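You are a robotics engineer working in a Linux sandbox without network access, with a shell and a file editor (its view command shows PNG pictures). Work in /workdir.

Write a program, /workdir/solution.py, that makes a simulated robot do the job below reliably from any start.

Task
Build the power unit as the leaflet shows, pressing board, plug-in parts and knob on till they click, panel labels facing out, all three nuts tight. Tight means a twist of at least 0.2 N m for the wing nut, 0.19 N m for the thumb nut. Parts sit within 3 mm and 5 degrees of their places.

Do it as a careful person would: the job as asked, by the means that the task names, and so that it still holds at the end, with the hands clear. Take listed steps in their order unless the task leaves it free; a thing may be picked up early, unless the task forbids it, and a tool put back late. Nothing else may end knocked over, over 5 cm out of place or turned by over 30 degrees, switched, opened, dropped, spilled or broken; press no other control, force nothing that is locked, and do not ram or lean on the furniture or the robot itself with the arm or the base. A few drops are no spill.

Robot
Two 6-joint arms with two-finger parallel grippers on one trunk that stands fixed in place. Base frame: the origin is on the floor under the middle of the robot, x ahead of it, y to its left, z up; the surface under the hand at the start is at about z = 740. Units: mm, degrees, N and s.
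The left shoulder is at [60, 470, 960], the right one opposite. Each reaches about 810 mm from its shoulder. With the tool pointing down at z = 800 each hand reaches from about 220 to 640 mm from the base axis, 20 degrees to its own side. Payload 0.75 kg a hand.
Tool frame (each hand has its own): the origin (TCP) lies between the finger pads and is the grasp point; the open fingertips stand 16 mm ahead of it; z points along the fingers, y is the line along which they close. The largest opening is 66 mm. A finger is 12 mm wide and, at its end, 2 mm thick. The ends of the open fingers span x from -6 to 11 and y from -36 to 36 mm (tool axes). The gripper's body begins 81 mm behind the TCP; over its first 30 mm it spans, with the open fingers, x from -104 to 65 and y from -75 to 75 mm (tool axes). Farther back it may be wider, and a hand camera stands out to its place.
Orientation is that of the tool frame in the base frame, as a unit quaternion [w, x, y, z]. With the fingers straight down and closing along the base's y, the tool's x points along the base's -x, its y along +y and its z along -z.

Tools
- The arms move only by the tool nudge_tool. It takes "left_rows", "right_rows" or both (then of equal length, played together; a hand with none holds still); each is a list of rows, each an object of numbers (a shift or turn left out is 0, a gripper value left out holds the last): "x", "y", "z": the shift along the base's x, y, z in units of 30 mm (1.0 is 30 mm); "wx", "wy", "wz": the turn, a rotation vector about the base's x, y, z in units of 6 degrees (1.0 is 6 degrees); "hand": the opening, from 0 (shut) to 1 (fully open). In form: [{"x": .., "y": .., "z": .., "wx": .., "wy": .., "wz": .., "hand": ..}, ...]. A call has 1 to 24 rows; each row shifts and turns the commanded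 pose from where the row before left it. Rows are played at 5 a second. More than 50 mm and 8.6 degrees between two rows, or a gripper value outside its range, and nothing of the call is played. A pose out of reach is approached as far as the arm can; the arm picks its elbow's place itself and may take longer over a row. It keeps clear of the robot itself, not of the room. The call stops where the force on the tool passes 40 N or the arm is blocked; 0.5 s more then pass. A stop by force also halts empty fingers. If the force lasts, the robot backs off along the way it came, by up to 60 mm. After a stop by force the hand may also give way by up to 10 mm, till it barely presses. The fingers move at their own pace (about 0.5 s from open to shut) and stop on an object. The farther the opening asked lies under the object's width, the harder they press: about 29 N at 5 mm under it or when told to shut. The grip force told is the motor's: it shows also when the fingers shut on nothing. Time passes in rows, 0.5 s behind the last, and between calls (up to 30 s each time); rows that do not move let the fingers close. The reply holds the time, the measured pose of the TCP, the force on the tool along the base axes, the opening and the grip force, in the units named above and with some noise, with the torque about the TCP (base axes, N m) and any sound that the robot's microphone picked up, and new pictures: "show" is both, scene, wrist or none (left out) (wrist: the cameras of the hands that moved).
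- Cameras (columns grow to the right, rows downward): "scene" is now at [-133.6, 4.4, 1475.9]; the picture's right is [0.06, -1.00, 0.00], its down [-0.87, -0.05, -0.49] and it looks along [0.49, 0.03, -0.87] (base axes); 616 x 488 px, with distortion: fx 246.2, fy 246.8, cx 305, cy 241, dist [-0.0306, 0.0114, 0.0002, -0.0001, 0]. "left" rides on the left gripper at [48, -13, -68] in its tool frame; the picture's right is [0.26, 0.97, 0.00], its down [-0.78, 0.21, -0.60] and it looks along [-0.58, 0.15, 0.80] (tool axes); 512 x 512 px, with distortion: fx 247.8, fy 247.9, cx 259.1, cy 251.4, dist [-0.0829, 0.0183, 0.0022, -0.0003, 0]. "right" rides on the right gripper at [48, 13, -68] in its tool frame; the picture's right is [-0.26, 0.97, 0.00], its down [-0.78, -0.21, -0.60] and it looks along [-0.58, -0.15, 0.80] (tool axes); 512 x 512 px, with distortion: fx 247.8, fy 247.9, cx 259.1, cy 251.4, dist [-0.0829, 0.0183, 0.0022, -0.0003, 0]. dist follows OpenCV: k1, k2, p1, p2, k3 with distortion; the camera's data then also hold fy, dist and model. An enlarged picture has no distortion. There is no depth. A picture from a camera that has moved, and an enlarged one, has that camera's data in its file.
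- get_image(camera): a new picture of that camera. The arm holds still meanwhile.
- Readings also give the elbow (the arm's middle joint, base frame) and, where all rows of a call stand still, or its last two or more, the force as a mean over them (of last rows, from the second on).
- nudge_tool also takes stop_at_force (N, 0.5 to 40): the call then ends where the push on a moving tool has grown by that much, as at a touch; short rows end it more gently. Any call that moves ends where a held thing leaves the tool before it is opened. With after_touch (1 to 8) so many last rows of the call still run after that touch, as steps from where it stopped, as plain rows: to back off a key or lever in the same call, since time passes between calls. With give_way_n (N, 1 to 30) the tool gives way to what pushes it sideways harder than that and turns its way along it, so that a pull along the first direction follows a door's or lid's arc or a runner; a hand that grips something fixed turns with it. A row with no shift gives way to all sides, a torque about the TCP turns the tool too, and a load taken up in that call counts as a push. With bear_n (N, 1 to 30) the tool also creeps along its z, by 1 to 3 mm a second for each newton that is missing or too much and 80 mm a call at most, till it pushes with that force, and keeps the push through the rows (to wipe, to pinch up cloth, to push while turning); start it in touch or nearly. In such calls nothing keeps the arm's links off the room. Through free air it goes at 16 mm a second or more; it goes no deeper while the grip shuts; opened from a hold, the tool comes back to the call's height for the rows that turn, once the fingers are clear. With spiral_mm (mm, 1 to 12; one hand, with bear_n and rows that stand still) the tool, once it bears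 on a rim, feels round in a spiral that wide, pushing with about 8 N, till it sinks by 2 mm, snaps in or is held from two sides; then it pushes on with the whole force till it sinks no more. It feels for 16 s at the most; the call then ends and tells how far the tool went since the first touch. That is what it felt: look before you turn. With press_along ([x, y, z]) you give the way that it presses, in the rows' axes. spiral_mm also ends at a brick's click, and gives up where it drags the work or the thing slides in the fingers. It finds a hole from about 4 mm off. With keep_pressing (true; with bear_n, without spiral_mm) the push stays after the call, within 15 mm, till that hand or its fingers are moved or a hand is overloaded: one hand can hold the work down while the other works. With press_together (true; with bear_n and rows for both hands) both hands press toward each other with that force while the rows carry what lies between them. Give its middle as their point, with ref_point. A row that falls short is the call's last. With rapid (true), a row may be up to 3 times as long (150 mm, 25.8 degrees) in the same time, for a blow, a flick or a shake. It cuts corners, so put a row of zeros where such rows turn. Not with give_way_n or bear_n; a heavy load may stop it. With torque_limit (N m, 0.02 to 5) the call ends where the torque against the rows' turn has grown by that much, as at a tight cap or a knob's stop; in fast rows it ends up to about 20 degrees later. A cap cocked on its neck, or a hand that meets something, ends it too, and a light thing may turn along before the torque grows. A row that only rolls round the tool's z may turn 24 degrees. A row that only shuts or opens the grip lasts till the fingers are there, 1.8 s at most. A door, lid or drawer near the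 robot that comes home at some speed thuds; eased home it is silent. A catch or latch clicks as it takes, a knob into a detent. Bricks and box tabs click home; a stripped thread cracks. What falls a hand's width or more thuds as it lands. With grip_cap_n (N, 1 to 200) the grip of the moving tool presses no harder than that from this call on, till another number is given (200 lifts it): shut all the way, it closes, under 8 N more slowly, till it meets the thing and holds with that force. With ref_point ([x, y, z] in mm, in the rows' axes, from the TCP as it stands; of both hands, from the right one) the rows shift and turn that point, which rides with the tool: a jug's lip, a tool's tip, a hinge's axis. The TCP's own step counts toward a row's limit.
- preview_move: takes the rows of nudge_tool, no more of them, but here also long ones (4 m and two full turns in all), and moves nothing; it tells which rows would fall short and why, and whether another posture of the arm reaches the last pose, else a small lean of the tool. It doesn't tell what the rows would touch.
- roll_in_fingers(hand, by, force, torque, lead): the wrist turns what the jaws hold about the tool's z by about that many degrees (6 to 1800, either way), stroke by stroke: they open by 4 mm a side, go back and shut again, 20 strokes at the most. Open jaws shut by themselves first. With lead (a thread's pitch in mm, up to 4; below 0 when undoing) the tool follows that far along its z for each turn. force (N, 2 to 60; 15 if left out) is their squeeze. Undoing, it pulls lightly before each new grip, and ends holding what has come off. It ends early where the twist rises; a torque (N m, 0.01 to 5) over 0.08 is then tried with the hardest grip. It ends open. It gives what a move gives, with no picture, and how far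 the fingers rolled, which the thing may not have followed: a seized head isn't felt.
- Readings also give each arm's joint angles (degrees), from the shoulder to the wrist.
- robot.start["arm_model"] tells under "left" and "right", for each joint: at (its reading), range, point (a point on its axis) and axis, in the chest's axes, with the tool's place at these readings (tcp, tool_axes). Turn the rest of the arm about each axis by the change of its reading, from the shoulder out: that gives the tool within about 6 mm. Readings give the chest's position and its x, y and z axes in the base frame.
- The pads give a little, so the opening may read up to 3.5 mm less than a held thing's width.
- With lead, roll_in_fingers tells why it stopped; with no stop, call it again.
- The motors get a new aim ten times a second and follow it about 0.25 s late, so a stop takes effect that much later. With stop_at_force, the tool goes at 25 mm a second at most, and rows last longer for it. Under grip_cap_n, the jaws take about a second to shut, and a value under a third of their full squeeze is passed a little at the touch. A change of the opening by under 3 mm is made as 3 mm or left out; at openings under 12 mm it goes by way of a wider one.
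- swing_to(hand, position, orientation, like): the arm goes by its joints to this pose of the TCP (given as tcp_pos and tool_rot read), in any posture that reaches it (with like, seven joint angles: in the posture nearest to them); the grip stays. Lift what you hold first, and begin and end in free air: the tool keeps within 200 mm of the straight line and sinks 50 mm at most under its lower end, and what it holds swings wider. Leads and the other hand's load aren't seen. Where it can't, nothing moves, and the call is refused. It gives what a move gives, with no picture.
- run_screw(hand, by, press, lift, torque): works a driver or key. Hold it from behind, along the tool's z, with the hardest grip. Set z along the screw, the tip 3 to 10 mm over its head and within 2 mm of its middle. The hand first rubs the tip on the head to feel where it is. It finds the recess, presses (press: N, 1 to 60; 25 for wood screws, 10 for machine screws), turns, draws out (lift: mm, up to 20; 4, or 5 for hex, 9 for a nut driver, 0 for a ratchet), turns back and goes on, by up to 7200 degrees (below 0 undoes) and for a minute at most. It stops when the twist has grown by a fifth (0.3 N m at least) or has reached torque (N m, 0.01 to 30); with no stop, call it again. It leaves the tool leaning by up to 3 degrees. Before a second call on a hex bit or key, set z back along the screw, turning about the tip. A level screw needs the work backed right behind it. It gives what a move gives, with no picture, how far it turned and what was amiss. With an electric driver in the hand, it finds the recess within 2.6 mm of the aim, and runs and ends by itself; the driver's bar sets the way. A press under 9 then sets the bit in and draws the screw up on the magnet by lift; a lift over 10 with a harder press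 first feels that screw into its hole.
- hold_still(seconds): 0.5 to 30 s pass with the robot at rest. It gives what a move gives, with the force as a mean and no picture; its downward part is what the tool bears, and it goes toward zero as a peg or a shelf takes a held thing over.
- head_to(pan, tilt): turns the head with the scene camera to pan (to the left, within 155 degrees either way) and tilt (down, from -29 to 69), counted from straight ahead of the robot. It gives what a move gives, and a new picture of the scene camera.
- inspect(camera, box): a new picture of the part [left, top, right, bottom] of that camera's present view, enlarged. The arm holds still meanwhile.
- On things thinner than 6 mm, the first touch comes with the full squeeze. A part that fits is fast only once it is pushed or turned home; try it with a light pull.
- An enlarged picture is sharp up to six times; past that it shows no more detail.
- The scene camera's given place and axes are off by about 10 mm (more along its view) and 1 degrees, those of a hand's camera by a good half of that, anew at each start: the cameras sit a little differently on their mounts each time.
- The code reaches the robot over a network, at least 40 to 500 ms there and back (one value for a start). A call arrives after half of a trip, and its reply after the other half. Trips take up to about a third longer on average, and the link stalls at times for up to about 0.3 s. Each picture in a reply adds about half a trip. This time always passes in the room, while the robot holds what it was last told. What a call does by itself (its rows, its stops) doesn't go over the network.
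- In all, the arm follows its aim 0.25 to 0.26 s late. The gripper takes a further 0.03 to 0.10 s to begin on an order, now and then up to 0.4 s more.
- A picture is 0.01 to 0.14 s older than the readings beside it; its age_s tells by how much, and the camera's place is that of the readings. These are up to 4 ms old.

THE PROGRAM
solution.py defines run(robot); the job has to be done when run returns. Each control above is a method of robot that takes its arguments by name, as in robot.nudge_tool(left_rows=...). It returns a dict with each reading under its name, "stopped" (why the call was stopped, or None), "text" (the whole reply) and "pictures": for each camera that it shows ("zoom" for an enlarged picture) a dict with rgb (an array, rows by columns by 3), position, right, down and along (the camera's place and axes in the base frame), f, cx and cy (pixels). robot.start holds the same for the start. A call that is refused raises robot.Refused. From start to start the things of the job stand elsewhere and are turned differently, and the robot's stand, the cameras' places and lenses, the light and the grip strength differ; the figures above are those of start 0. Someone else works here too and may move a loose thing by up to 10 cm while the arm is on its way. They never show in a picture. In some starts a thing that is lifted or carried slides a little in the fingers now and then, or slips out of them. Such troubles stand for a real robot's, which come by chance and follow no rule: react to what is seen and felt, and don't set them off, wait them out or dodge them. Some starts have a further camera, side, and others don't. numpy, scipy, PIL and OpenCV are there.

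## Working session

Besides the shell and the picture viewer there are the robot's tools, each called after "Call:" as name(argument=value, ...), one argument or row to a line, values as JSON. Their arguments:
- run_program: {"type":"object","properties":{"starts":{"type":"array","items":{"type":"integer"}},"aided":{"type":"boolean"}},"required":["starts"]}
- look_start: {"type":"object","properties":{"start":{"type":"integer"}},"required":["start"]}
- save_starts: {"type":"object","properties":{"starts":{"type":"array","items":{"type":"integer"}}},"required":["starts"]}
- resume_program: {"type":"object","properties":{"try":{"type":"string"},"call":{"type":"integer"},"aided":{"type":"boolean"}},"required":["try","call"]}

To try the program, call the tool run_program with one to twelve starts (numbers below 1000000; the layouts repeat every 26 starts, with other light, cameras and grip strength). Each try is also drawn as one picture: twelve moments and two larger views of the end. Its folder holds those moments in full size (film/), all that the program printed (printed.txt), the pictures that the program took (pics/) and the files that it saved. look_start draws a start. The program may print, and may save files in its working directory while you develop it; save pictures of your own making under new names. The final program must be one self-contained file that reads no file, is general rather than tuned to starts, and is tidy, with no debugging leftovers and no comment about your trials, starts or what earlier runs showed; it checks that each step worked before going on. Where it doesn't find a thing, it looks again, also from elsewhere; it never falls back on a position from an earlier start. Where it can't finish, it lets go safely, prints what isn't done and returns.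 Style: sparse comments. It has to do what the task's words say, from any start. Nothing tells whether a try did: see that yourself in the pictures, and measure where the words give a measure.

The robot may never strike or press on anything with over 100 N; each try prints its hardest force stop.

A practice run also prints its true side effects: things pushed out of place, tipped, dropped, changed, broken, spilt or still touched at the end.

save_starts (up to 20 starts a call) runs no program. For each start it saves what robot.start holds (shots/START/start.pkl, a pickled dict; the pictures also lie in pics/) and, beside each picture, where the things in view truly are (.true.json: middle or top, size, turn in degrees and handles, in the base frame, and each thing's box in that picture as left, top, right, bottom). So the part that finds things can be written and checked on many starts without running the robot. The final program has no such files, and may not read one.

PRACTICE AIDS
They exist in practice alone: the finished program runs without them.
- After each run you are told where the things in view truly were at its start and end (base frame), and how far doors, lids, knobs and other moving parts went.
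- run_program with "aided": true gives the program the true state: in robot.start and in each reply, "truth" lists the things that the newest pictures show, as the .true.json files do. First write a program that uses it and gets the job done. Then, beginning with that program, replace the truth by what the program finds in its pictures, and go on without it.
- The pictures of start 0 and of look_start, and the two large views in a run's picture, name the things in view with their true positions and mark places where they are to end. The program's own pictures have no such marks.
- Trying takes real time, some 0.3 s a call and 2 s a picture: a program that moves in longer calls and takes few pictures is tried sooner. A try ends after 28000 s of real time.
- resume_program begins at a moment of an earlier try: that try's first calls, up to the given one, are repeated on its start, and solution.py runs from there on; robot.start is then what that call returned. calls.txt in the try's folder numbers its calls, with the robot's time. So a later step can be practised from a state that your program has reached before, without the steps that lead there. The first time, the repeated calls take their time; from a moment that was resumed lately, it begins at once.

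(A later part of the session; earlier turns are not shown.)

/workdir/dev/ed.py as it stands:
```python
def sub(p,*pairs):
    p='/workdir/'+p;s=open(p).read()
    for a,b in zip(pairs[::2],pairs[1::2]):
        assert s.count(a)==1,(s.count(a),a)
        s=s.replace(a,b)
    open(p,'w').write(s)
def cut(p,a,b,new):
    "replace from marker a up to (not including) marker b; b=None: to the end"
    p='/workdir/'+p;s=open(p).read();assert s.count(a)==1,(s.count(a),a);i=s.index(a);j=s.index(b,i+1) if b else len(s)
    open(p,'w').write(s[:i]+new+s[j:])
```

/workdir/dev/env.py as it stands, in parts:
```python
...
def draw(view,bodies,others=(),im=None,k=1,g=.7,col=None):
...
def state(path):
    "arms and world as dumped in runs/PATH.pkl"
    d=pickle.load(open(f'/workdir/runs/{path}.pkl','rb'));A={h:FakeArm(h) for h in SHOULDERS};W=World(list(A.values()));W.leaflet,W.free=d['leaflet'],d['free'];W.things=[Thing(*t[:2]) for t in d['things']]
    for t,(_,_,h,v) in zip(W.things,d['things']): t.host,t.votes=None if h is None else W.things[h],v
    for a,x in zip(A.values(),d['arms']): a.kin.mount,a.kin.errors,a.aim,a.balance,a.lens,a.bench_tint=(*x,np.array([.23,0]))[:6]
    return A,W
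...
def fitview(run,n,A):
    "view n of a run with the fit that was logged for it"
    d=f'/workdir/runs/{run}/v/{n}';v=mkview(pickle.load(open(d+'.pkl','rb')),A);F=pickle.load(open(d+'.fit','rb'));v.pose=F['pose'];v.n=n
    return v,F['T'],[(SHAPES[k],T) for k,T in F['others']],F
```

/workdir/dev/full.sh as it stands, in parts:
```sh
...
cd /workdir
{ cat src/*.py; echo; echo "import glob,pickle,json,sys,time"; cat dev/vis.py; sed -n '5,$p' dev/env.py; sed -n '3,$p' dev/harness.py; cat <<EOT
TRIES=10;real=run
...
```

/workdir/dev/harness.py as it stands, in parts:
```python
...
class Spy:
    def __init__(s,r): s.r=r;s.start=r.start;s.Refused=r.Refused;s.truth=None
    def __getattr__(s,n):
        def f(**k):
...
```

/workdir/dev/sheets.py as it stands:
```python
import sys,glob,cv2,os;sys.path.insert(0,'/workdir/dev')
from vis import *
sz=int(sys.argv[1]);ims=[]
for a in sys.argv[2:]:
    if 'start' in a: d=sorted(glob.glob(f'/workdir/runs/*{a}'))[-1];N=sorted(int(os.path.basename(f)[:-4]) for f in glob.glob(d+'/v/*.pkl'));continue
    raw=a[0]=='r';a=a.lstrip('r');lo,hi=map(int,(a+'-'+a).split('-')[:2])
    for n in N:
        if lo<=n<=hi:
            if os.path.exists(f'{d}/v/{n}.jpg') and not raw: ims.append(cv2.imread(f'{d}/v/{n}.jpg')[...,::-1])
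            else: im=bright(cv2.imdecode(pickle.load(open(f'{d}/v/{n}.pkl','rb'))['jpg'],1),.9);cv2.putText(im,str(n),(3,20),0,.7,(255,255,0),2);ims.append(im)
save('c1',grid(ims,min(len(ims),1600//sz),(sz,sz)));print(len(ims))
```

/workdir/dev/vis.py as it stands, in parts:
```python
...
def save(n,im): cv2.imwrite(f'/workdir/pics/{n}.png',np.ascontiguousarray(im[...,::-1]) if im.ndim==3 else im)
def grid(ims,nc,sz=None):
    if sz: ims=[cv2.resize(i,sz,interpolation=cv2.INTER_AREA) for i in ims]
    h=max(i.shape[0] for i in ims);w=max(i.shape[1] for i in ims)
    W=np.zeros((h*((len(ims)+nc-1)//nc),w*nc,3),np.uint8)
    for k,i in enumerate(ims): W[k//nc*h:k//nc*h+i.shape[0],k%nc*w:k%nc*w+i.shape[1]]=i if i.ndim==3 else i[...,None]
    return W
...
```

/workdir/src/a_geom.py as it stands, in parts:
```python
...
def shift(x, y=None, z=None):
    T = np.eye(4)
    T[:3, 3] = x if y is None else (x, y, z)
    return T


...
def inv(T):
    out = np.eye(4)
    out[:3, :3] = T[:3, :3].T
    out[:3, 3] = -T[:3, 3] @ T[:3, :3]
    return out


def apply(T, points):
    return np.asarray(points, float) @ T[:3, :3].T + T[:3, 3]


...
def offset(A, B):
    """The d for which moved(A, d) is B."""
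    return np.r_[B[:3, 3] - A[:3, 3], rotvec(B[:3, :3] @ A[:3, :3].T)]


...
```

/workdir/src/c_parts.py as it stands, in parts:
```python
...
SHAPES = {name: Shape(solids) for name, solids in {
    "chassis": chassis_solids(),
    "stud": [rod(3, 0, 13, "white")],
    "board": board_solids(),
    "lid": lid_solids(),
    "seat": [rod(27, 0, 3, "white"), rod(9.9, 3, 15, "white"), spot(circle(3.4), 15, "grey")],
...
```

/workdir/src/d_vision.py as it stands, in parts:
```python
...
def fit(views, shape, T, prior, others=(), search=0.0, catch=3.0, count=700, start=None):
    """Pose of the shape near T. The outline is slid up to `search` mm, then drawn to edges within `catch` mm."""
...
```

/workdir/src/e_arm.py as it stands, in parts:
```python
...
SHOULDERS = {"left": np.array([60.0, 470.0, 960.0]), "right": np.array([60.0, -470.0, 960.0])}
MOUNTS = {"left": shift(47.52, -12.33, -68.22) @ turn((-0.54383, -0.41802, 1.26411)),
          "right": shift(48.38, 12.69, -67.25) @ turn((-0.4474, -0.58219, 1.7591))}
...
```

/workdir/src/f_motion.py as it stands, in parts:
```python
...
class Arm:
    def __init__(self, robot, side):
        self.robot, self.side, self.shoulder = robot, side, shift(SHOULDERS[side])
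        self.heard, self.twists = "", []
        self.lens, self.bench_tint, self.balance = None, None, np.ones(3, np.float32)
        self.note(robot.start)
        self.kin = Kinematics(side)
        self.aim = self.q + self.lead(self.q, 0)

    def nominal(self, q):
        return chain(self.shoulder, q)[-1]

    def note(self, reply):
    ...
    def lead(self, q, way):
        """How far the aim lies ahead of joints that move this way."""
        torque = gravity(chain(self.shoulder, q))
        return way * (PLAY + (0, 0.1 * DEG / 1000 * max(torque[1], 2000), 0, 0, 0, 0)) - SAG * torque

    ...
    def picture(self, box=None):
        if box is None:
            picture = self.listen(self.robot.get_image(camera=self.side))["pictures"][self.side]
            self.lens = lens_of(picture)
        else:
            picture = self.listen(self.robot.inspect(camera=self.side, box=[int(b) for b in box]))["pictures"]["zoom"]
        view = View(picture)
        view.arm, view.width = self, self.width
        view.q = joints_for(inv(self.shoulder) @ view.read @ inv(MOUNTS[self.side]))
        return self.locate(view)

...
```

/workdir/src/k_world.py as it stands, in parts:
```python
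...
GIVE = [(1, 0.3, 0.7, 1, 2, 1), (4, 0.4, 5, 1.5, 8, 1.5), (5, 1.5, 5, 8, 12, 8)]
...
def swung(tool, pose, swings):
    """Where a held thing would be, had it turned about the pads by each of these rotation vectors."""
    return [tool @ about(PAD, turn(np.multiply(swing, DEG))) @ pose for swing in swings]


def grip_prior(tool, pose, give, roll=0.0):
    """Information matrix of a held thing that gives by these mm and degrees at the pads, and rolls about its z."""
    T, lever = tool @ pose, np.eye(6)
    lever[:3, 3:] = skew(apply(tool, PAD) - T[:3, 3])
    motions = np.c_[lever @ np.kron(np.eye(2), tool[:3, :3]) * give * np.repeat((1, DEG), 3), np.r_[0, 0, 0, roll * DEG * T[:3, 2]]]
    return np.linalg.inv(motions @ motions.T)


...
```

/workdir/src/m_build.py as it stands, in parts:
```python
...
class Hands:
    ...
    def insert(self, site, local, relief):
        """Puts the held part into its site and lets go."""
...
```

```bash
cd /workdir && cat > /tmp/e1.py <<'E'
import sys;sys.path.insert(0,'dev')
from ed import *
sub('src/f_motion.py',
'''        self.aim = self.q + self.lead(self.q, 0)

    def nominal''','''        self.aim = self.q + self.lead(self.q, 0)
        ahead = apply(inv(self.nominal(self.q) @ MOUNTS[side]), robot.start["pictures"][side]["position"])[2]
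        self.stated_mount = MOUNTS[side] @ shift(0, 0, ahead)

    def nominal''',
'view.read @ inv(MOUNTS[self.side])','view.read @ inv(self.stated_mount)')
sub('dev/harness.py','s.truth=None\n','''s.truth=None;s.start['pictures']={h:(s.start.get('pictures') or {}).get(h) or r.get_image(camera=h)['pictures'][h] for h in SHOULDERS}\n''')
E
python3 /tmp/e1.py; cat > /tmp/a3.py <<'E'
exec(open('/workdir/dev/env.py').read())
class R: pass
o=[]
for d in sorted(glob.glob('/workdir/shots/*'),key=lambda s:int(s.split('/')[-1])):
    R.start=pickle.load(open(d+'/start.pkl','rb'))
    o+=[round((inv(MOUNTS[h])@Arm(R,h).stated_mount)[2,3],1) for h in SHOULDERS]
print(*o)
E
python3 /tmp/a3.py; awk '$1>=835 && $1<=1010' runs/051_start368/log.txt | grep -v " play \| unit " | cut -c1-140
```

```text
0.2 -0.0 -0.1 0.0 0.9 0.2 0.1 -0.0 0.1 0.0 0.2 -0.1 0.1 -0.1 -0.0 -0.2 -0.0 -0.1 0.1 -0.0 0.2 0.1 0.2 -0.2 0.1 3.1 0.2 0.1 0.3 -0.1 0.0 -0.0 0.2 0.1 0.1 -0.0 0.1 -0.0 -0.2 -0.2 -0.1 -0.2 -0.1 0.2 -0.1 -0.0 0.1 -0.2 -0.2 -0.1 0.2 0.1 0.2 0.0 0.0 -0.2 2.8 0.0 0.1 -0.2 0.0 -0.1 5.6 -0.1 -0.2 -0.1 1.1 -0.3 0.1 -0.3
835 1215 at [-0.3 -0.1 0.7 -0.3 0.1 -0.3]
836 1217 grip 29.00 30.60
838 1218 held 0.97 675 [-0.3 -0.1 -0.3 -0.1 -0.0 -0.3] 29.00
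838 1218 put 2.03 False [288.0 -8.0 740.0]
840 1222 held 0.97 673 [-0.0 -0.0 -0.0 -0.0 -0.0 -0.0] 29.00
846 1229 down [-0.1 -0.5 0.4 -0.2 -0.1 0.3]
849 1233 == pick heat sink 1.03 left 30 20.02
852 1240 sight heat sink 0.98 0.72 672 [-0.4 -2.1 -0.6 -0.4 0.0 -0.1]
856 1245 at [0.1 -0.0 -0.2 -0.1 0.2 -0.3]
857 1247 grip 29.00 31.20
859 1248 held 0.90 666 [-0.1 0.0 -0.1 -0.5 0.1 -0.2] 29.00
859 1248 put 0.79 True [505.2 49.2 754.1]
860 1252   TEXT stopped in row 10 (left hand): the held thing left the tool; the commanded pose is now the measured one
860 1252 !!! TROUBLE the left arm fell short (stopped in row 10 (left hand): the held thing left the tool; the commanded pose is now the mea
870 1270 search heat sink [(0.59, 454, 36, 769), (0.42, 452, 34, 783), (0.29, 441, 14, 793), (0.23, 421, 12, 826), (0.11, 431, -14, 826), (0
883 1304 examine heat sink 0.58 [454.0 36.5 776.2] [-0.0 7.3 6.8]
883 1304 == pick heat sink 2.83 right 50 26.90
885 1335 sight heat sink 0.73 0.51 472 [0.6 0.7 -0.0 -0.1 0.1 -0.1]
889 1340 at [-0.7 -0.6 -0.8 -0.1 0.5 -0.4]
890 1342 grip 49.20 31.10
892 1344 held 0.44 594 [0.3 0.0 0.1 -0.2 0.9 -0.4] 49.20
892 1344 put 2.26 False [288.0 8.0 740.0]
894 1353 held 0.52 599 [1.5 -0.0 0.5 0.1 -0.1 -0.1] 49.20
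900 1360 down [0.0 -0.3 -1.3 0.2 0.2 -0.0]
903 1364 == pick heat sink 1.03 left 30 20.02
906 1371 sight heat sink 0.73 0.73 672 [-1.0 -3.0 -3.8 -0.9 0.3 -0.3]
910 1376 at [-0.4 0.2 -0.1 -0.1 0.3 -0.4]
911 1378 grip 31.00 30.90
913 1380 held 0.58 664 [-0.4 -0.0 -0.1 -0.0 -0.4 -0.1] 31.00
913 1380 put 0.75 True [505.2 49.2 754.1]
915 1383 held 0.57 666 [-0.0 -0.0 -0.0 0.0 0.0 -0.0] 31.00
919 1387 held 0.48 666 [-0.0 -0.0 -0.0 0.0 -0.0 -0.0] 31.00
921 1389 at [0.5 0.0 0.5 -0.2 0.1 -0.2]
924 1392 sunk [0.3 -1.0 1.9 -0.5 0.0 -0.2]
925 1394 push 8 [0.3 -0.8 1.7 -0.5 0.2 -0.2] [2.2 -0.3 8.0]
926 1394 held 0.52 633 [0.1 -0.0 -0.1 0.2 0.5 0.0] 31.00
927 1397 push 14 [0.3 -0.8 1.6 -0.2 0.7 -0.3] [3.1 -1.6 10.3]
928 1397 held 0.52 634 [-0.0 -0.0 -0.0 0.0 0.0 -0.0] 31.00
929 1400 push 20 [0.2 -1.0 1.6 -0.2 0.9 -0.3] [-8.5 8.5 9.8]
930 1400 held 0.52 632 [-0.0 -0.0 -0.0 0.0 0.0 -0.0] 31.00
931 1403 push 26 [0.0 -0.8 1.6 -0.2 1.2 -0.4] [-0.1 0.4 10.3]
932 1403 held 0.51 632 [-0.0 0.0 -0.0 -0.0 0.0 0.0] 31.00
937 1408 sight heat sink 0.68 0.69 635 [-1.6 0.7 -0.1 -0.3 -0.9 0.8]
937 1408 check [-1.5 -0.5 1.4 -0.4 0.1 0.4] 
944 1418 press 12 [1.4 0.6 2.8 -0.1 0.1 -0.4] [-3.4 2.4 6.2]
945 1421 press 18 [1.6 0.7 2.7 -0.2 0.4 -0.3] [-7.5 6.3 7.9]
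946 1423 press 24 [1.5 0.8 2.9 -0.4 0.6 -0.4] [1.5 -0.7 6.3]
947 1425   TEXT stopped in row 5 (left hand): the force on the tool passed its limit at 40 N (the readings are from after the stop); the com
949 1425 sight heat sink 0.66 0.58 453 [0.0 -0.1 0.5 0.2 0.1 -0.1]
949 1425 check [-1.8 -0.7 1.8 -0.2 0.2 0.3] 
949 1425 !!! TROUBLE the heat sink does not sit right
951 1428 == pick heat sink 1.23 left 30 20.44
954 1435 sight heat sink 0.77 0.63 603 [0.3 1.9 1.4 0.6 0.1 0.1]
958 1441 at [-0.6 0.7 -0.8 0.6 -0.2 0.2]
959 1442 grip 31.00 31.00
961 1444 held 0.69 630 [0.2 -0.0 -0.2 0.2 -0.3 -0.5] 31.00
961 1444 put 0.92 True [505.3 50.2 754.8]
963 1445 held 0.60 629 [-0.0 -0.0 0.0 -0.0 -0.0 0.0] 31.00
967 1450 held 0.60 599 [0.0 -0.0 -0.0 0.0 -0.0 -0.0] 31.00
969 1452 at [0.7 0.6 -0.1 0.5 -0.0 -0.2]
973 1457 at [-0.1 0.3 0.0 -0.3 0.0 -0.4]
976 1460 sunk [0.0 -0.3 3.3 -0.6 0.1 -0.4]
977 1463 wiggled [0.1 -0.5 3.2 -0.8 0.3 -0.2]
978 1465 push 8 [0.0 -0.8 3.0 -1.2 0.5 0.1] [-0.5 0.3 7.3]
979 1465 held 0.62 598 [-0.4 0.0 -0.3 -0.0 -1.0 0.0] 31.00
980 1468 push 14 [-0.3 -0.2 3.2 -0.5 0.9 0.1] [-9.0 6.6 5.6]
981 1468 held 0.63 599 [0.0 -0.0 -0.0 0.0 -0.0 -0.0] 31.00
982 1471 push 20 [0.0 -0.2 3.1 -0.7 1.0 0.0] [5.4 -2.5 9.1]
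983 1471 held 0.71 600 [0.0 0.0 -0.0 0.0 -0.0 -0.0] 31.00
984 1474 push 26 [-0.1 0.0 3.0 -0.8 1.0 0.1] [-1.9 1.8 7.7]
985 1474 held 0.69 599 [0.0 0.0 -0.0 0.0 -0.1 -0.0] 31.00
990 1479 sight heat sink 0.74 0.64 601 [-1.1 0.6 -0.4 1.1 -0.4 -0.3]
990 1479 check [-1.1 -0.2 2.7 0.1 0.5 0.0] 
997 1489 press 12 [0.5 0.2 1.6 -0.0 0.4 -0.3] [-7.7 5.8 9.1]
998 1492 press 18 [0.9 -0.2 1.5 -0.3 0.7 -0.2] [-6.9 7.0 8.6]
999 1494 press 24 [0.7 0.1 1.4 -0.6 1.1 -0.4] [-5.1 3.7 7.8]
1000 1497 press 29 [0.6 0.3 1.6 -0.7 1.2 -0.8] [-7.1 6.2 7.4]
1001 1500 press 34 [0.2 0.9 1.9 -0.8 1.4 -1.2] [-10.4 8.1 4.8]
1006 1504 sight heat sink 0.75 0.66 602 [-0.3 -0.2 0.5 -0.3 0.3 0.1]
1006 1504 check [-1.2 -0.3 2.9 -0.3 0.8 0.1] 
1006 1504 !!! TROUBLE the heat sink does not sit right
1007 1506 == pick heat sink 1.21 left 30 20.20
1009 1507 sight heat sink 0.68 0.70 603 [2.1 0.8 -0.8 0.8 -0.4 0.1]
```

```bash
cd /workdir && python3 dev/sheets.py 400 051_start368 r852 r885 r892 r906 906 r913 r937 r954; awk '$1>=1170' runs/051_start368/log.txt | grep -v " play \| unit " | cut -c1-160
```

```text
8
1172 1717 sight heat sink 0.58 0.69 556 [-0.5 0.4 -0.0 0.2 0.5 -0.8]
1172 1717 check [-0.3 -0.4 1.7 -1.5 4.5 -1.8] 
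1172 1717 !!! TROUBLE the heat sink does not sit right
1173 1720 == pick heat sink 1.29 left 30 21.58
1175 1721 sight heat sink 0.79 0.61 524 [-14.6 2.5 22.9 -78.0 60.0 -63.8]
1175 1721 !!! TROUBLE no way to grip the heat sink and bring it there
1177 1725 == pick heat sink 5.69 left 30 17.36
1180 1734 sight heat sink 0.52 0.65 512 [15.2 -1.3 -24.1 78.5 -63.1 68.2]
1180 1734 == pick heat sink 1.21 left 30 20.05
1183 1746 sight heat sink 0.56 0.64 246 [6.3 -12.8 23.5 -89.6 -9.8 -0.1]
1183 1746 == pick heat sink 5.55 left 30 10.22
1185 1750 sight heat sink 0.85 0.64 563 [-21.0 11.9 -0.3 -0.7 0.8 -89.9]
1185 1750 == pick heat sink 5.71 left 30 18.86
1187 1756 sight heat sink 0.39 0.48 427 [7.2 18.7 -13.0 -77.1 60.5 -67.9]
1187 1756 !!! TROUBLE the heat sink is not where it was
1197 1777 search heat sink []
1205 1796 search heat sink [(0.08, 398, -175, 767), (0.04, 391, -63, 757), (0.04, 391, -82, 755)]
1260 1889 search heat sink [(0.53, 522, 23, 753), (0.4, 376, 232, 765), (0.31, 190, 131, 765), (0.29, 195, 169, 764), (0.2, 187, -62, 765), (0.15, 183, -78, 764
1270 1915 examine heat sink 0.30 [521.6 22.3 751.7] [0.1 10.0 -0.1]
1279 1964 examine heat sink 0.25 [388.5 213.7 752.1] [-0.0 -0.0 -10.0]
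1292 2028 examine heat sink 0.33 [179.4 137.7 759.3] [3.3 9.4 1.2]
1292 2028 !!! TROUBLE the heat sink is not to be found
1302 2082 search heat sink [(0.19, 407, -16, 765)]
1310 2101 search heat sink [(0.38, 409, -3, 765)]
1320 2124 examine heat sink 0.20 [411.7 -1.5 753.7] [-0.0 10.0 -0.1]
1375 2247 search heat sink [(0.51, 182, 133, 763), (0.4, 520, 21, 758), (0.36, 374, 228, 765), (0.17, 196, 148, 766), (0.16, 183, -81, 764)]
1388 2286 examine heat sink 0.42 [187.5 133.6 764.4] [9.8 0.3 -2.2]
1400 2345 examine heat sink 0.46 [510.5 27.0 766.5] [-0.2 3.1 -9.5]
1409 2395 examine heat sink 0.21 [378.2 217.1 755.9] [-0.1 10.0 -0.0]
1409 2395 freeing 33 9 910.46
1409 2395 == pull left [55.0 -95.3 0.0] ['terminal block', 'thumb nut']
1409 2395 == aside terminal block
1413 2435 sight terminal block 0.61 0.81 500 [0.3 -0.2 0.5 0.2 -0.3 0.6]
1413 2435 evidence [5.0 23.2] [-1.5 41.9]
1413 2435 votes [61.6 0.0]
1413 2435 == pick terminal block 0.93 right 40 0.82
1415 2438 sight terminal block 0.68 0.82 557 [-0.6 0.3 0.4 -0.0 -0.1 -0.0]
1419 2444 at [-0.8 0.3 1.1 -0.4 0.2 0.2]
1420 2445 grip 38.80 30.70
1422 2447 held 0.56 557 [-0.7 -0.0 -0.0 -0.1 -0.4 0.1] 38.80
1422 2447 put 0.93 False [516.0 -260.0 740.0]
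1424 2450 held 0.54 557 [-0.0 0.0 -0.0 -0.0 -0.0 0.0] 38.80
1432 2458 down [1.1 0.1 1.2 0.1 -0.3 -0.4]
1435 2462 == aside thumb nut
1435 2462 == pick thumb nut 0.94 right 25.50 0.81
1437 2464 sight thumb nut 0.73 0.78 494 [0.2 0.3 -0.1 -0.1 0.1 2.1]
1441 2469 at [-0.1 -0.9 -1.4 -0.0 0.2 0.3]
1442 2471 grip 23.20 30.70
1444 2472 held 0.61 548 [-0.1 -0.1 0.0 -0.1 0.1 0.0] 23.20
1444 2472 put 0.94 False [436.0 -192.0 740.0]
1446 2474 held 0.55 551 [0.0 -0.0 0.0 -0.0 0.0 0.0] 23.20
1451 2480 down [-1.4 -1.2 1.0 -0.3 -0.2 0.0]
1461 2495 at [-0.3 -0.3 0.3 0.1 -0.1 -0.2]
1462 2496 grip 5.20 31.30
1463 2497 drag 0.23 4.25 [0.1 -0.1 -0.1 0.3 0.5 0.3] 5.20
1464 2498 drag 1.24 5.50 [0.2 0.0 -0.3 0.2 0.4 0.1] 5.20
1465 2499 drag 3.25 6.49 [1.3 0.8 -0.7 0.1 -0.0 0.1] 5.20
1466 2500 drag 4.39 7.71 [1.8 1.0 -0.9 0.1 0.1 0.5] 5.20
1467 2501 drag 8.50 8.18 [3.5 2.2 -1.1 -0.3 -0.6 0.0] 5.40
1468 2502 drag 15.39 7.96 [4.3 2.8 -1.2 -0.5 -1.2 0.0] 5.20
1469 2503 drag 19.80 8.36 [5.8 3.6 -1.1 -0.3 -1.1 0.4] 5.20
1470 2504 drag 28.52 7.68 [4.1 2.7 -1.2 -0.7 -1.5 -0.2] 5.20
1471 2505 drag 32.39 8.21 [5.4 3.3 -1.6 -0.4 -1.0 -0.0] 5.20
1472 2506 drag 40.45 7.69 [4.3 2.8 -1.6 -0.6 -1.3 -0.1] 5.20
1473 2507 drag 46.64 7.65 [5.1 3.3 -1.4 -0.7 -1.4 -0.2] 5.20
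1474 2508 drag 54.32 7.23 [4.0 2.7 -1.6 -0.7 -1.4 -0.3] 5.20
1475 2508 drag 65.55 5.92 [1.3 1.3 1.2 -1.3 -1.6 -0.2] 0.00
1476 2510   TEXT stopped in row 1 (left hand): the held thing left the tool; the commanded pose is now the measured one
1476 2510 !!! TROUBLE the left arm fell short (stopped in row 1 (left hand): the held thing left the tool; the commanded pose is now the measured one)
1480 2516 ALL OVER
```

View /workdir/pics/c1.png

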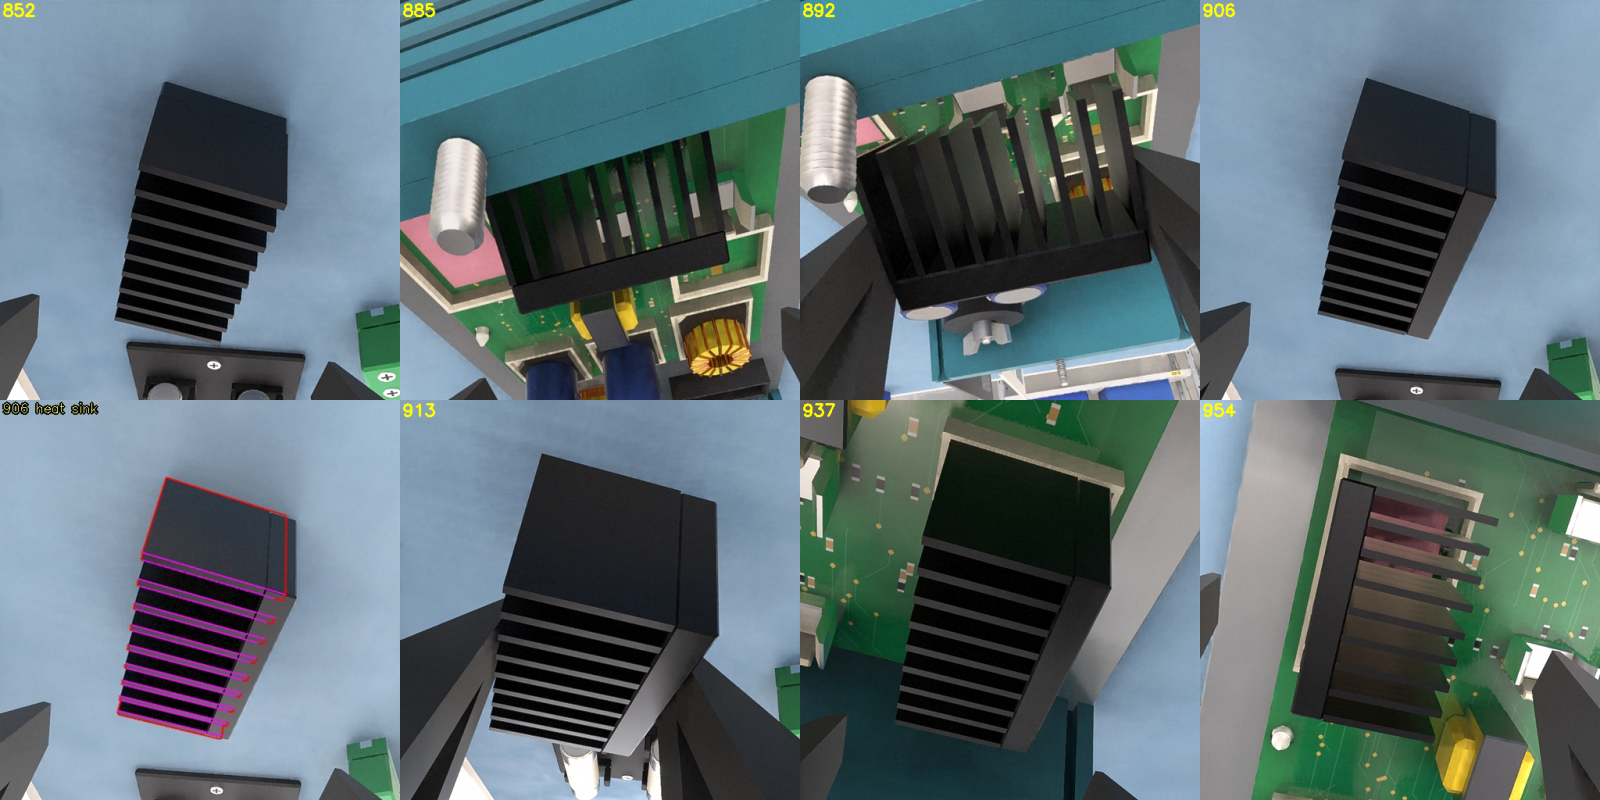

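```bash
cd /workdir && awk '$1>=1092 && $1<=1120' runs/051_start380/log.txt | grep -v " play \| unit " | cut -c1-150; awk '$1>=1103 && $1<=1120' runs/051_start380/trace.txt; echo; awk '$1>=636 && $1<=730' runs/051_start381/log.txt | grep -v " play \| unit \|evid" | cut -c1-170;  awk '$1>=641 && $1<=655' runs/051_start381/trace.txt; python3 dev/sheets.py 400 051_start380 1098-1112 051_start381 640-652
```

```text
1092 1512 push 8 [-0.6 -0.9 4.0 0.2 0.4 -0.3] [2.9 4.4 8.5]
1093 1512 held 0.74 92 [0.0 -0.0 0.0 0.0 -0.0 0.0] 12.70
1094 1514   TEXT heard: snap
1094 1514 push 14 [-0.7 -1.0 -0.2 0.0 0.4 -0.2] [5.4 8.6 7.6]
1099 1519 sight fuse 0.96 0.91 295 [-0.2 -0.5 0.3 -0.7 -0.1 -0.3]
1099 1519 check [-1.3 -1.2 0.3 -0.6 0.2 -0.8] heard: snap
1099 1519 #### STATE 12 terminal block
1099 1519 == pick terminal block 3.22 right 40 40.27
1101 1525 sight terminal block 0.82 0.95 431 [1.5 -0.9 0.3 0.2 0.1 -0.1]
1105 1530 at [-4.5 1.7 -1.7 0.3 0.4 0.3]
1106 1531 grip 38.80 33.00
1108 1532 held 0.66 429 [0.1 0.6 0.2 -0.4 0.5 1.0] 38.80
1108 1532 put 2.43 False [300.0 -40.0 740.0]
1111 1540 anchor [2.1 -0.2 -0.1 -0.2 15.7 -0.4]
1111 1540 held 0.48 444 [2.1 -0.2 -0.1 -0.2 15.7 -0.4] 38.80
1117 1546 down [4.9 1.1 7.1 0.5 0.7 -1.4]
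1117 1546 !!! TROUBLE something is in the way of the terminal block
1119 1549 put inf True [308.9 81.5 744.7]
1119 1549 !!! TROUBLE no place for the terminal block as it is held
1120 1550 put inf True [308.9 81.5 744.7]
1120 1550 !!! TROUBLE no place for the terminal block as it is held
1103 r 2 [-7.0 1.7 -12.9] [439.7 -481.0 764.6] [-23.0 37.0 105.8 44.1 63.4 38.5] [1.4 -1.0 2.4] 65.7
1104 r 3 [-1.6 -0.8 -10.5] [436.4 -479.5 754.2] [-23.0 38.2 106.3 44.7 62.2 37.1] [2.4 0.1 2.3] 65.7
1105 r 2 [-0.1 -2.6 -7.0] [432.9 -480.4 745.6] [-23.3 39.5 106.3 44.8 61.8 36.4] [-4.4 1.6 4.6] 65.7
1106 r 2 [0.0 0.0 0.0] [433.6 -480.8 745.4] [-23.3 39.5 106.3 44.9 61.7 36.4] [-0.8 0.3 4.1] 38.8
1107 r 3 [0.4 -0.7 26.1] [436.1 -481.9 762.9] [-23.3 37.0 106.3 44.0 63.3 38.4] [6.7 -1.5 -6.2] 38.8
1110 r 29 [-132.3 460.3 26.2] [296.6 -34.1 788.1] [42.1 38.7 100.3 70.3 53.8 -128.2] [-7.1 -4.5 3.0] 38.8
1112 r 3 [10.5 -11.3 -17.4] [301.6 -42.9 771.9] [36.5 47.6 100.1 84.7 66.2 -146.0] [-5.3 -2.9 4.1] 38.8
1113 r 3 [-2.4 1.6 -8.9] [301.9 -42.1 765.7] [36.5 48.8 99.7 85.5 66.3 -146.9] [-5.2 -5.2 6.1] 38.8
1114 r 1 [0.0 0.0 -2.5] [303.1 -41.4 765.2] [36.5 49.0 99.5 85.7 66.3 -146.9] [-4.6 -6.1 10.1] 38.8
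1115 r 1 [0.0 0.0 -2.5] [304.3 -40.5 764.8] [36.5 49.2 99.2 85.8 66.3 -146.9] [-4.5 -5.2 11.2] 38.8
1116 r 1 [0.0 0.0 -2.5] [305.2 -40.5 764.9] [36.4 49.3 99.1 86.0 66.4 -146.9] [-5.0 -6.7 16.6] 38.8
1117 r 1 [0.0 0.0 -2.5] [306.1 -40.3 765.3] [36.3 49.4 99.0 86.2 66.6 -146.2] [-7.2 -8.9 20.8] 38.8
1118 r 2 [4.7 0.8 15.0] [305.3 -40.5 765.2] [36.3 49.4 98.9 85.9 66.7 -146.1] [1.0 2.4 -2.2] 38.8
1119 r 4 [-1.7 -1.6 37.0] [304.7 -40.6 797.5] [36.3 44.4 100.6 84.1 67.2 -142.5] [6.4 5.3 -7.9] 38.8
1120 r 2 [0.1 0.9 -5.2] [304.7 -40.6 797.5] [36.3 44.4 100.6 84.1 67.2 -142.6] [-0.8 0.3 -1.5] 38.8

638 856 sight choke 0.61 0.54 431 [-0.3 0.1 0.5 -0.4 0.9 1.7]
638 856 check [0.4 -0.1 0.0 -0.2 0.0 0.4] heard: snap
638 856 #### STATE 6 capacitor
640 858 sight capacitor 0.76 0.72 465 [0.2 0.0 -0.1 0.4 -0.1 0.2]
640 858 votes [84.1 -86.9 0.0 -217.6]
640 858 == pick capacitor 11.49 left 26.00 47.78
642 862 sight capacitor 0.74 0.67 431 [-0.3 -0.5 0.9 0.0 -0.1 -0.3]
647 867 at [-2.0 0.1 -4.6 -0.1 -0.4 -0.2]
648 869 grip 0.00 22.40
649 870 !!! TROUBLE a poor grip on the capacitor
651 873 == pick capacitor 11.48 left 26.00 47.76
653 875 sight capacitor 0.68 0.63 431 [3.2 -14.9 0.1 0.0 -0.1 -7.3]
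654 876   TEXT left hand out of reach, approached as far as the arm can: row 2 (row 2: joint 2 at its end (1 is at the shoulder); short by 7.0 mm and 3.0 degrees)
654 876 !!! TROUBLE the left arm fell short (out of reach)
655 877 freeing 79 18 756.51
655 877 == pull left [0.0 110.0 0.0] []
661 914 at [-0.2 -1.2 0.3 0.2 -0.1 -0.3]
662 916 grip 5.20 29.00
663 917 drag 0.51 4.25 [-0.2 0.0 0.1 -0.2 0.1 -0.3] 5.20
664 918 drag 2.45 5.26 [-0.0 0.0 0.3 -0.1 0.3 -0.0] 5.20
665 918 drag 5.08 6.11 [-0.4 -0.0 -0.1 0.0 0.4 -0.0] 5.20
666 919 drag 9.29 6.55 [-0.7 -0.0 -0.0 0.1 0.6 -0.2] 5.20
667 920 drag 13.99 6.88 [-0.7 -0.0 0.0 0.1 0.7 0.2] 5.20
668 921 drag 19.91 6.90 [-1.1 -0.0 0.0 0.2 0.6 0.3] 5.20
669 922 drag 24.73 7.19 [-1.6 0.0 0.1 -0.0 0.3 -0.0] 5.20
670 923 drag 29.76 7.44 [-1.6 -0.1 -0.0 0.3 0.4 -0.2] 5.20
671 924 drag 36.25 7.31 [-1.8 -0.1 -0.1 0.3 0.5 -0.2] 5.20
672 924 drag 49.86 5.81 [2.6 -0.1 -0.2 0.6 0.6 0.7] 5.20
673 925 drag 55.15 5.99 [0.7 0.0 0.1 0.1 0.4 0.4] 5.20
674 926 drag 60.03 6.27 [-0.7 -0.0 -0.0 0.1 0.4 0.1] 5.20
675 927 drag 64.81 6.58 [-1.3 -0.0 0.0 -0.0 0.6 -0.3] 5.20
676 928 drag 67.71 7.35 [-1.5 0.0 -0.3 -0.0 0.7 0.0] 5.20
677 929 drag 70.88 8.06 [-1.6 0.0 0.0 -0.1 0.6 -0.1] 5.20
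678 930 drag 76.55 8.14 [-1.5 -0.0 -0.1 0.2 0.7 0.3] 5.20
679 931 drag 81.53 8.40 [-1.8 -0.0 -0.1 0.1 0.7 0.1] 5.20
680 931 drag 86.95 8.54 [-1.7 -0.0 -0.2 0.1 0.6 0.1] 5.20
681 932 drag 93.06 8.51 [-2.0 -0.0 -0.1 0.0 0.6 0.2] 5.20
682 933 drag 98.20 8.73 [-1.9 0.0 0.0 -0.1 0.6 0.1] 5.20
683 934 drag 103.92 8.80 [-2.0 0.0 0.0 -0.1 0.6 0.1] 5.20
684 935 drag 110.56 8.64 [-2.2 0.0 -0.0 -0.1 0.6 0.2] 5.20
688 939 == pick capacitor 9.05 left 43.00 50.04
690 944 sight capacitor 0.60 0.70 468 [1.9 0.1 -0.9 -0.3 0.1 -1.3]
694 949 at [-0.2 -0.0 -0.7 -0.3 -0.7 0.6]
695 951 grip 47.90 28.30
696 952 !!! TROUBLE a poor grip on the capacitor
706 971 search capacitor [(0.68, 640, 17, 752)]
717 994 examine capacitor 0.64 [639.4 16.5 752.4] [10.0 0.0 -0.4]
720 1020 sight capacitor 0.72 0.70 471 [0.5 0.4 -0.0 0.3 -0.0 0.3]
720 1020 votes [126.1 -76.2 0.0 -203.4]
720 1020 == pick capacitor 9.01 left 43.00 49.89
722 1024 sight capacitor 0.57 0.71 447 [1.3 0.2 -0.4 -0.9 -0.1 -1.9]
726 1029 at [-1.9 2.7 -4.8 0.8 0.8 -0.2]
727 1031 grip 47.90 29.20
728 1032 !!! TROUBLE a poor grip on the capacitor
730 1035 == pick capacitor 9.05 left 43.00 50.22
641 l 5 [81.3 -47.4 -65.9] [638.4 49.2 787.4] [-30.4 65.6 43.1 -41.0 35.5 62.9] [-8.9 4.4 4.0] 55.6
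643 l 1 [-3.9 -5.0 16.2] [634.0 46.7 784.1] [-30.7 65.1 45.1 -43.1 34.3 64.9] [10.9 -6.6 -6.5] 55.6
644 l 2 [-1.9 3.1 -35.9] [633.6 48.2 767.1] [-30.7 66.9 44.5 -43.4 33.6 65.9] [-12.7 7.4 5.1] 55.6
645 l 2 [-1.3 -0.6 -6.4] [634.9 47.2 765.3] [-30.7 67.3 44.4 -44.3 32.9 66.9] [-3.1 3.1 3.3] 55.6
646 l 3 [-3.0 0.7 -11.7] [633.7 46.4 756.7] [-30.8 68.1 44.6 -45.7 32.0 68.5] [4.9 -1.3 2.3] 55.6
647 l 1 [-1.8 1.3 -3.0] [630.0 47.8 749.2] [-30.8 68.1 45.9 -46.9 31.4 70.0] [6.7 -4.0 0.4] 55.6
648 l 2 [0.0 0.0 0.0] [630.3 48.5 748.0] [-30.8 68.1 46.1 -46.8 31.1 69.9] [4.8 -1.8 0.6] 0.0
649 l 2 [0.0 0.0 0.0] [630.3 48.6 748.0] [-30.8 68.1 46.1 -46.8 31.1 69.9] [4.1 -2.2 -0.7] 36.0
650 l 2 [4.0 -0.6 11.0] [629.6 48.8 746.0] [-30.9 68.0 46.9 -48.0 30.4 70.9] [12.7 -6.1 -4.0] 35.8
651 l 5 [-1.3 0.1 54.8] [630.3 48.7 795.9] [-30.9 61.9 49.4 -44.2 32.5 66.4] [15.8 -8.3 -7.4] 36.0
652 l 1 [6.4 2.1 -28.8] [637.0 50.8 784.8] [-30.4 65.3 44.1 -41.3 35.1 62.7] [-15.4 8.7 4.0] 56.0
654 l 2 [0.4 -15.6 -6.7] [636.0 39.9 783.4] [-30.4 69.5 35.9 -40.9 40.7 64.7] [-18.9 9.9 4.7] 56.0
655 l 2 [0.0 0.0 0.0] [636.0 39.9 783.5] [-30.4 69.5 35.9 -40.9 40.7 64.7] [-18.7 10.0 5.7] 56.0
7
```

View /workdir/pics/c1.png

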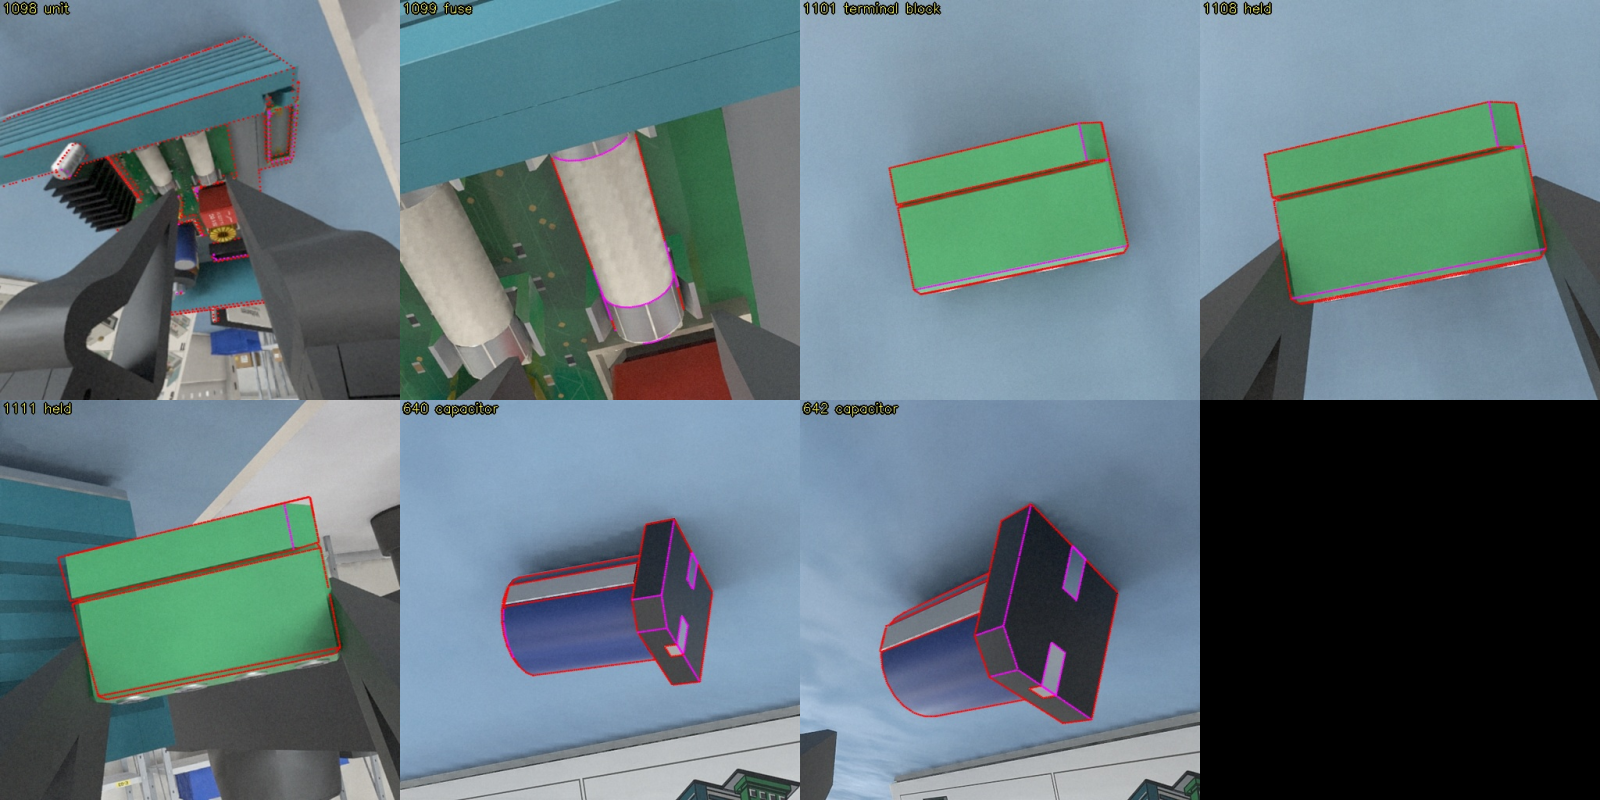

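```bash
cd /workdir
cat > /tmp/a4.py <<'E'
exec(open('/workdir/dev/env.py').read())
np.set_printoptions(suppress=True,linewidth=200,precision=1)
run='051_start380';A,W=state(run+'/state1099')
v0,T0,o0,F0=fitview(run,1108,A);P=inv(F0['tool'])@T0
v,T,o,F=fitview(run,1111,A);tool=F['tool'];sh=SHAPES['terminal block']
firm,slid,askew=(grip_prior(tool,P,g) for g in GIVE);ims=[]
for a in (0,-6,6,-15,15,-30,30,-45):
  for pr,s,c in ((slid,11,3),(slid,0,5)):
    f=fit(v,sh,swung(tool,P,[(0,a,0)])[0],pr,o,s,c);g=fit(v,sh,f.pose,pr,o,0,2)
    print(a,s,round(f.score,2),offset(P,inv(tool)@f.pose)*U,round(g.score,2),offset(P,inv(tool)@g.pose)*U)
    ims.append((g.score,draw(v,[(sh,g.pose)],v.hand)))
ims.sort(key=lambda x:-x[0])
save('c1',grid([v.rgb,ims[0][1]],2))
E
python3 /tmp/a4.py; grep -n -A22 "^def rated" src/h_find.py; grep -n -A14 "^def agreement" src/h_find.py;  grep -n -A22 "^def evidence" src/h_find.py
```

```text
0 11 0.36 [-0.7 -0.1  1.3  0.2 -0.4 -0.2] 0.35 [-0.7 -0.1  1.4  0.3 -0.5 -0.1]
0 0 0.35 [-0.6 -0.1  1.3  0.2  0.  -0.1] 0.35 [-0.6 -0.1  1.3  0.3 -0.1 -0.1]
-6 11 0.4 [-1.4 -0.1  1.8  0.3 -4.4 -0.2] 0.39 [-1.5 -0.1  2.   0.4 -5.1 -0.2]
-6 0 0.38 [-1.4 -0.1  1.8  0.3 -4.3 -0.2] 0.39 [-1.5 -0.1  2.   0.4 -5.1 -0.2]
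6 11 0.36 [ 0.1 -0.1  0.9  0.2  4.5 -0.2] 0.35 [-0.1 -0.1  1.1  0.2  3.2 -0.1]
6 0 0.36 [ 0.1 -0.1  0.9  0.2  4.5 -0.2] 0.34 [-0.1 -0.1  1.1  0.2  3.2 -0.1]
-15 11 0.42 [ -2.9  -0.    3.    0.1 -12.6  -0.2] 0.45 [ -3.2   0.    4.3   0.2 -10.4  -0.2]
-15 0 0.42 [ -2.9  -0.    3.    0.1 -12.6  -0.2] 0.45 [ -3.2   0.    4.3   0.2 -10.4  -0.2]
15 11 0.38 [ 1.4 -0.1 -0.2  0.1 10.1 -0.1] 0.33 [ 0.9 -0.1  0.4  0.2  8.3 -0.1]
15 0 0.49 [ 2.1 -0.1  0.   0.2 15.6 -0.1] 0.29 [ 1.4 -0.1  0.2  0.2 11.7 -0.1]
-30 11 0.4 [ -3.    0.    2.7   0.1 -14.4  -0.2] 0.42 [ -2.9   0.    3.    0.2 -12.5  -0.2]
-30 0 0.4 [ -3.3   0.    4.    0.2 -12.   -0.2] 0.46 [ -3.2   0.1   4.3   0.2 -10.4  -0.2]
30 11 0.5 [ 1.9 -0.1  0.3  0.2 15.7 -0.1] 0.3 [ 1.5 -0.1  0.1  0.2 12.4 -0. ]
30 0 0.3 [ 5.1 -0.1 -3.   0.1 28.1 -0.2] 0.51 [ 1.7 -0.1  0.9  0.2 15.8 -0.1]
-45 11 0.24 [ -7.8   0.1  12.7   0.3 -52.2  -0. ] 0.25 [ -8.    0.1  13.2   0.4 -52.1  -0. ]
-45 0 0.17 [ -8.6   0.    2.7   0.  -41.8  -0.1] 0.18 [ -9.1   0.    3.6   0.1 -41.9  -0.1]
78:def rated(views, shape, f, others):
79-    """The fit, scored by edges and colours alike, and the worse the deeper it would lie in the bench."""
80-    sunk = max(BENCH - 4 - apply(f.pose, shape.corners)[:, 2].min(), 0)
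81-    f.score = float(np.sqrt(f.score * agreement(views, shape, f.pose, others)) - 0.03 * sunk)
82-    return f
83-
84-
85-def evidence(view, shape, poses, others):
86-    """For each of several like poses, the area (sq mm) in which colours and edges speak for it alone."""
87-    pixels = pixels_on(view, shape, poses[0], 9000, 4)
88-    scale, codes = view.scale(apply(poses[0], shape.middle)), colour_codes(view)[pixels[:, 1], pixels[:, 0]]
89-    colours = np.array([cast([(shape, T), *others], view.pose[:3, 3], view.rays(pixels))[1] for T in poses])
90-    telling = (colours != colours[0]).any(0)
91-    area = LIKENESS[codes[telling], colours[:, telling]].sum(1) * np.ptp(pixels, axis=0).prod() / len(pixels) / scale ** 2
92-    lines = [Outline(view, shape, T, [*others, *view.hand], 5000) for T in poses]
93-    places = [line.place(T)[0] for line, T in zip(lines, poses)]
94-    edges = np.zeros(len(poses))
95-    for k, (line, T) in enumerate(zip(lines, poses)):
96-        own = np.max([KDTree(other).query(places[k])[0] for other in places], 0) > max(0.6 * scale, 2.5)
97-        error, strength, _ = line.match(T, 4, 1, 3)
98-        edges[k] = (line.weight * own) @ (strength / (1 + (error / 2.5) ** 4) - 0.4) * 2.5 / scale
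99-    log("evidence", area, edges)  #D
100-    return area + edges
66:def agreement(views, shape, T, others=()):
67-    """The share of the shape's pixels that have its colours."""
68-    good, total = 0.0, 10.0
69-    for view in views:
70-        pixels = pixels_on(view, shape, T, 500)
71-        _, colour, _, who = cast([(shape, T), *others], view.pose[:3, 3], view.rays(pixels))
72-        codes = colour_codes(view)[pixels[:, 1], pixels[:, 0]]
73-        shown = (who == 0) & (codes != HIDDEN)
74-        good, total = good + LIKENESS[codes[shown], colour[shown]].sum(), total + shown.sum()
75-    return good / total
76-
77-
78-def rated(views, shape, f, others):
79-    """The fit, scored by edges and colours alike, and the worse the deeper it would lie in the bench."""
80-    sunk = max(BENCH - 4 - apply(f.pose, shape.corners)[:, 2].min(), 0)
85:def evidence(view, shape, poses, others):
86-    """For each of several like poses, the area (sq mm) in which colours and edges speak for it alone."""
87-    pixels = pixels_on(view, shape, poses[0], 9000, 4)
88-    scale, codes = view.scale(apply(poses[0], shape.middle)), colour_codes(view)[pixels[:, 1], pixels[:, 0]]
89-    colours = np.array([cast([(shape, T), *others], view.pose[:3, 3], view.rays(pixels))[1] for T in poses])
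90-    telling = (colours != colours[0]).any(0)
91-    area = LIKENESS[codes[telling], colours[:, telling]].sum(1) * np.ptp(pixels, axis=0).prod() / len(pixels) / scale ** 2
92-    lines = [Outline(view, shape, T, [*others, *view.hand], 5000) for T in poses]
93-    places = [line.place(T)[0] for line, T in zip(lines, poses)]
94-    edges = np.zeros(len(poses))
95-    for k, (line, T) in enumerate(zip(lines, poses)):
96-        own = np.max([KDTree(other).query(places[k])[0] for other in places], 0) > max(0.6 * scale, 2.5)
97-        error, strength, _ = line.match(T, 4, 1, 3)
98-        edges[k] = (line.weight * own) @ (strength / (1 + (error / 2.5) ** 4) - 0.4) * 2.5 / scale
99-    log("evidence", area, edges)  #D
100-    return area + edges
101-
102-
103-def grounded(shape, T):
104-    """The pose in which the shape, turned so, touches z = 0 with its middle over the origin."""
105-    return shift(-np.r_[apply(T, shape.middle)[:2], apply(T, shape.corners)[:, 2].min()]) @ T
106-
107-
```

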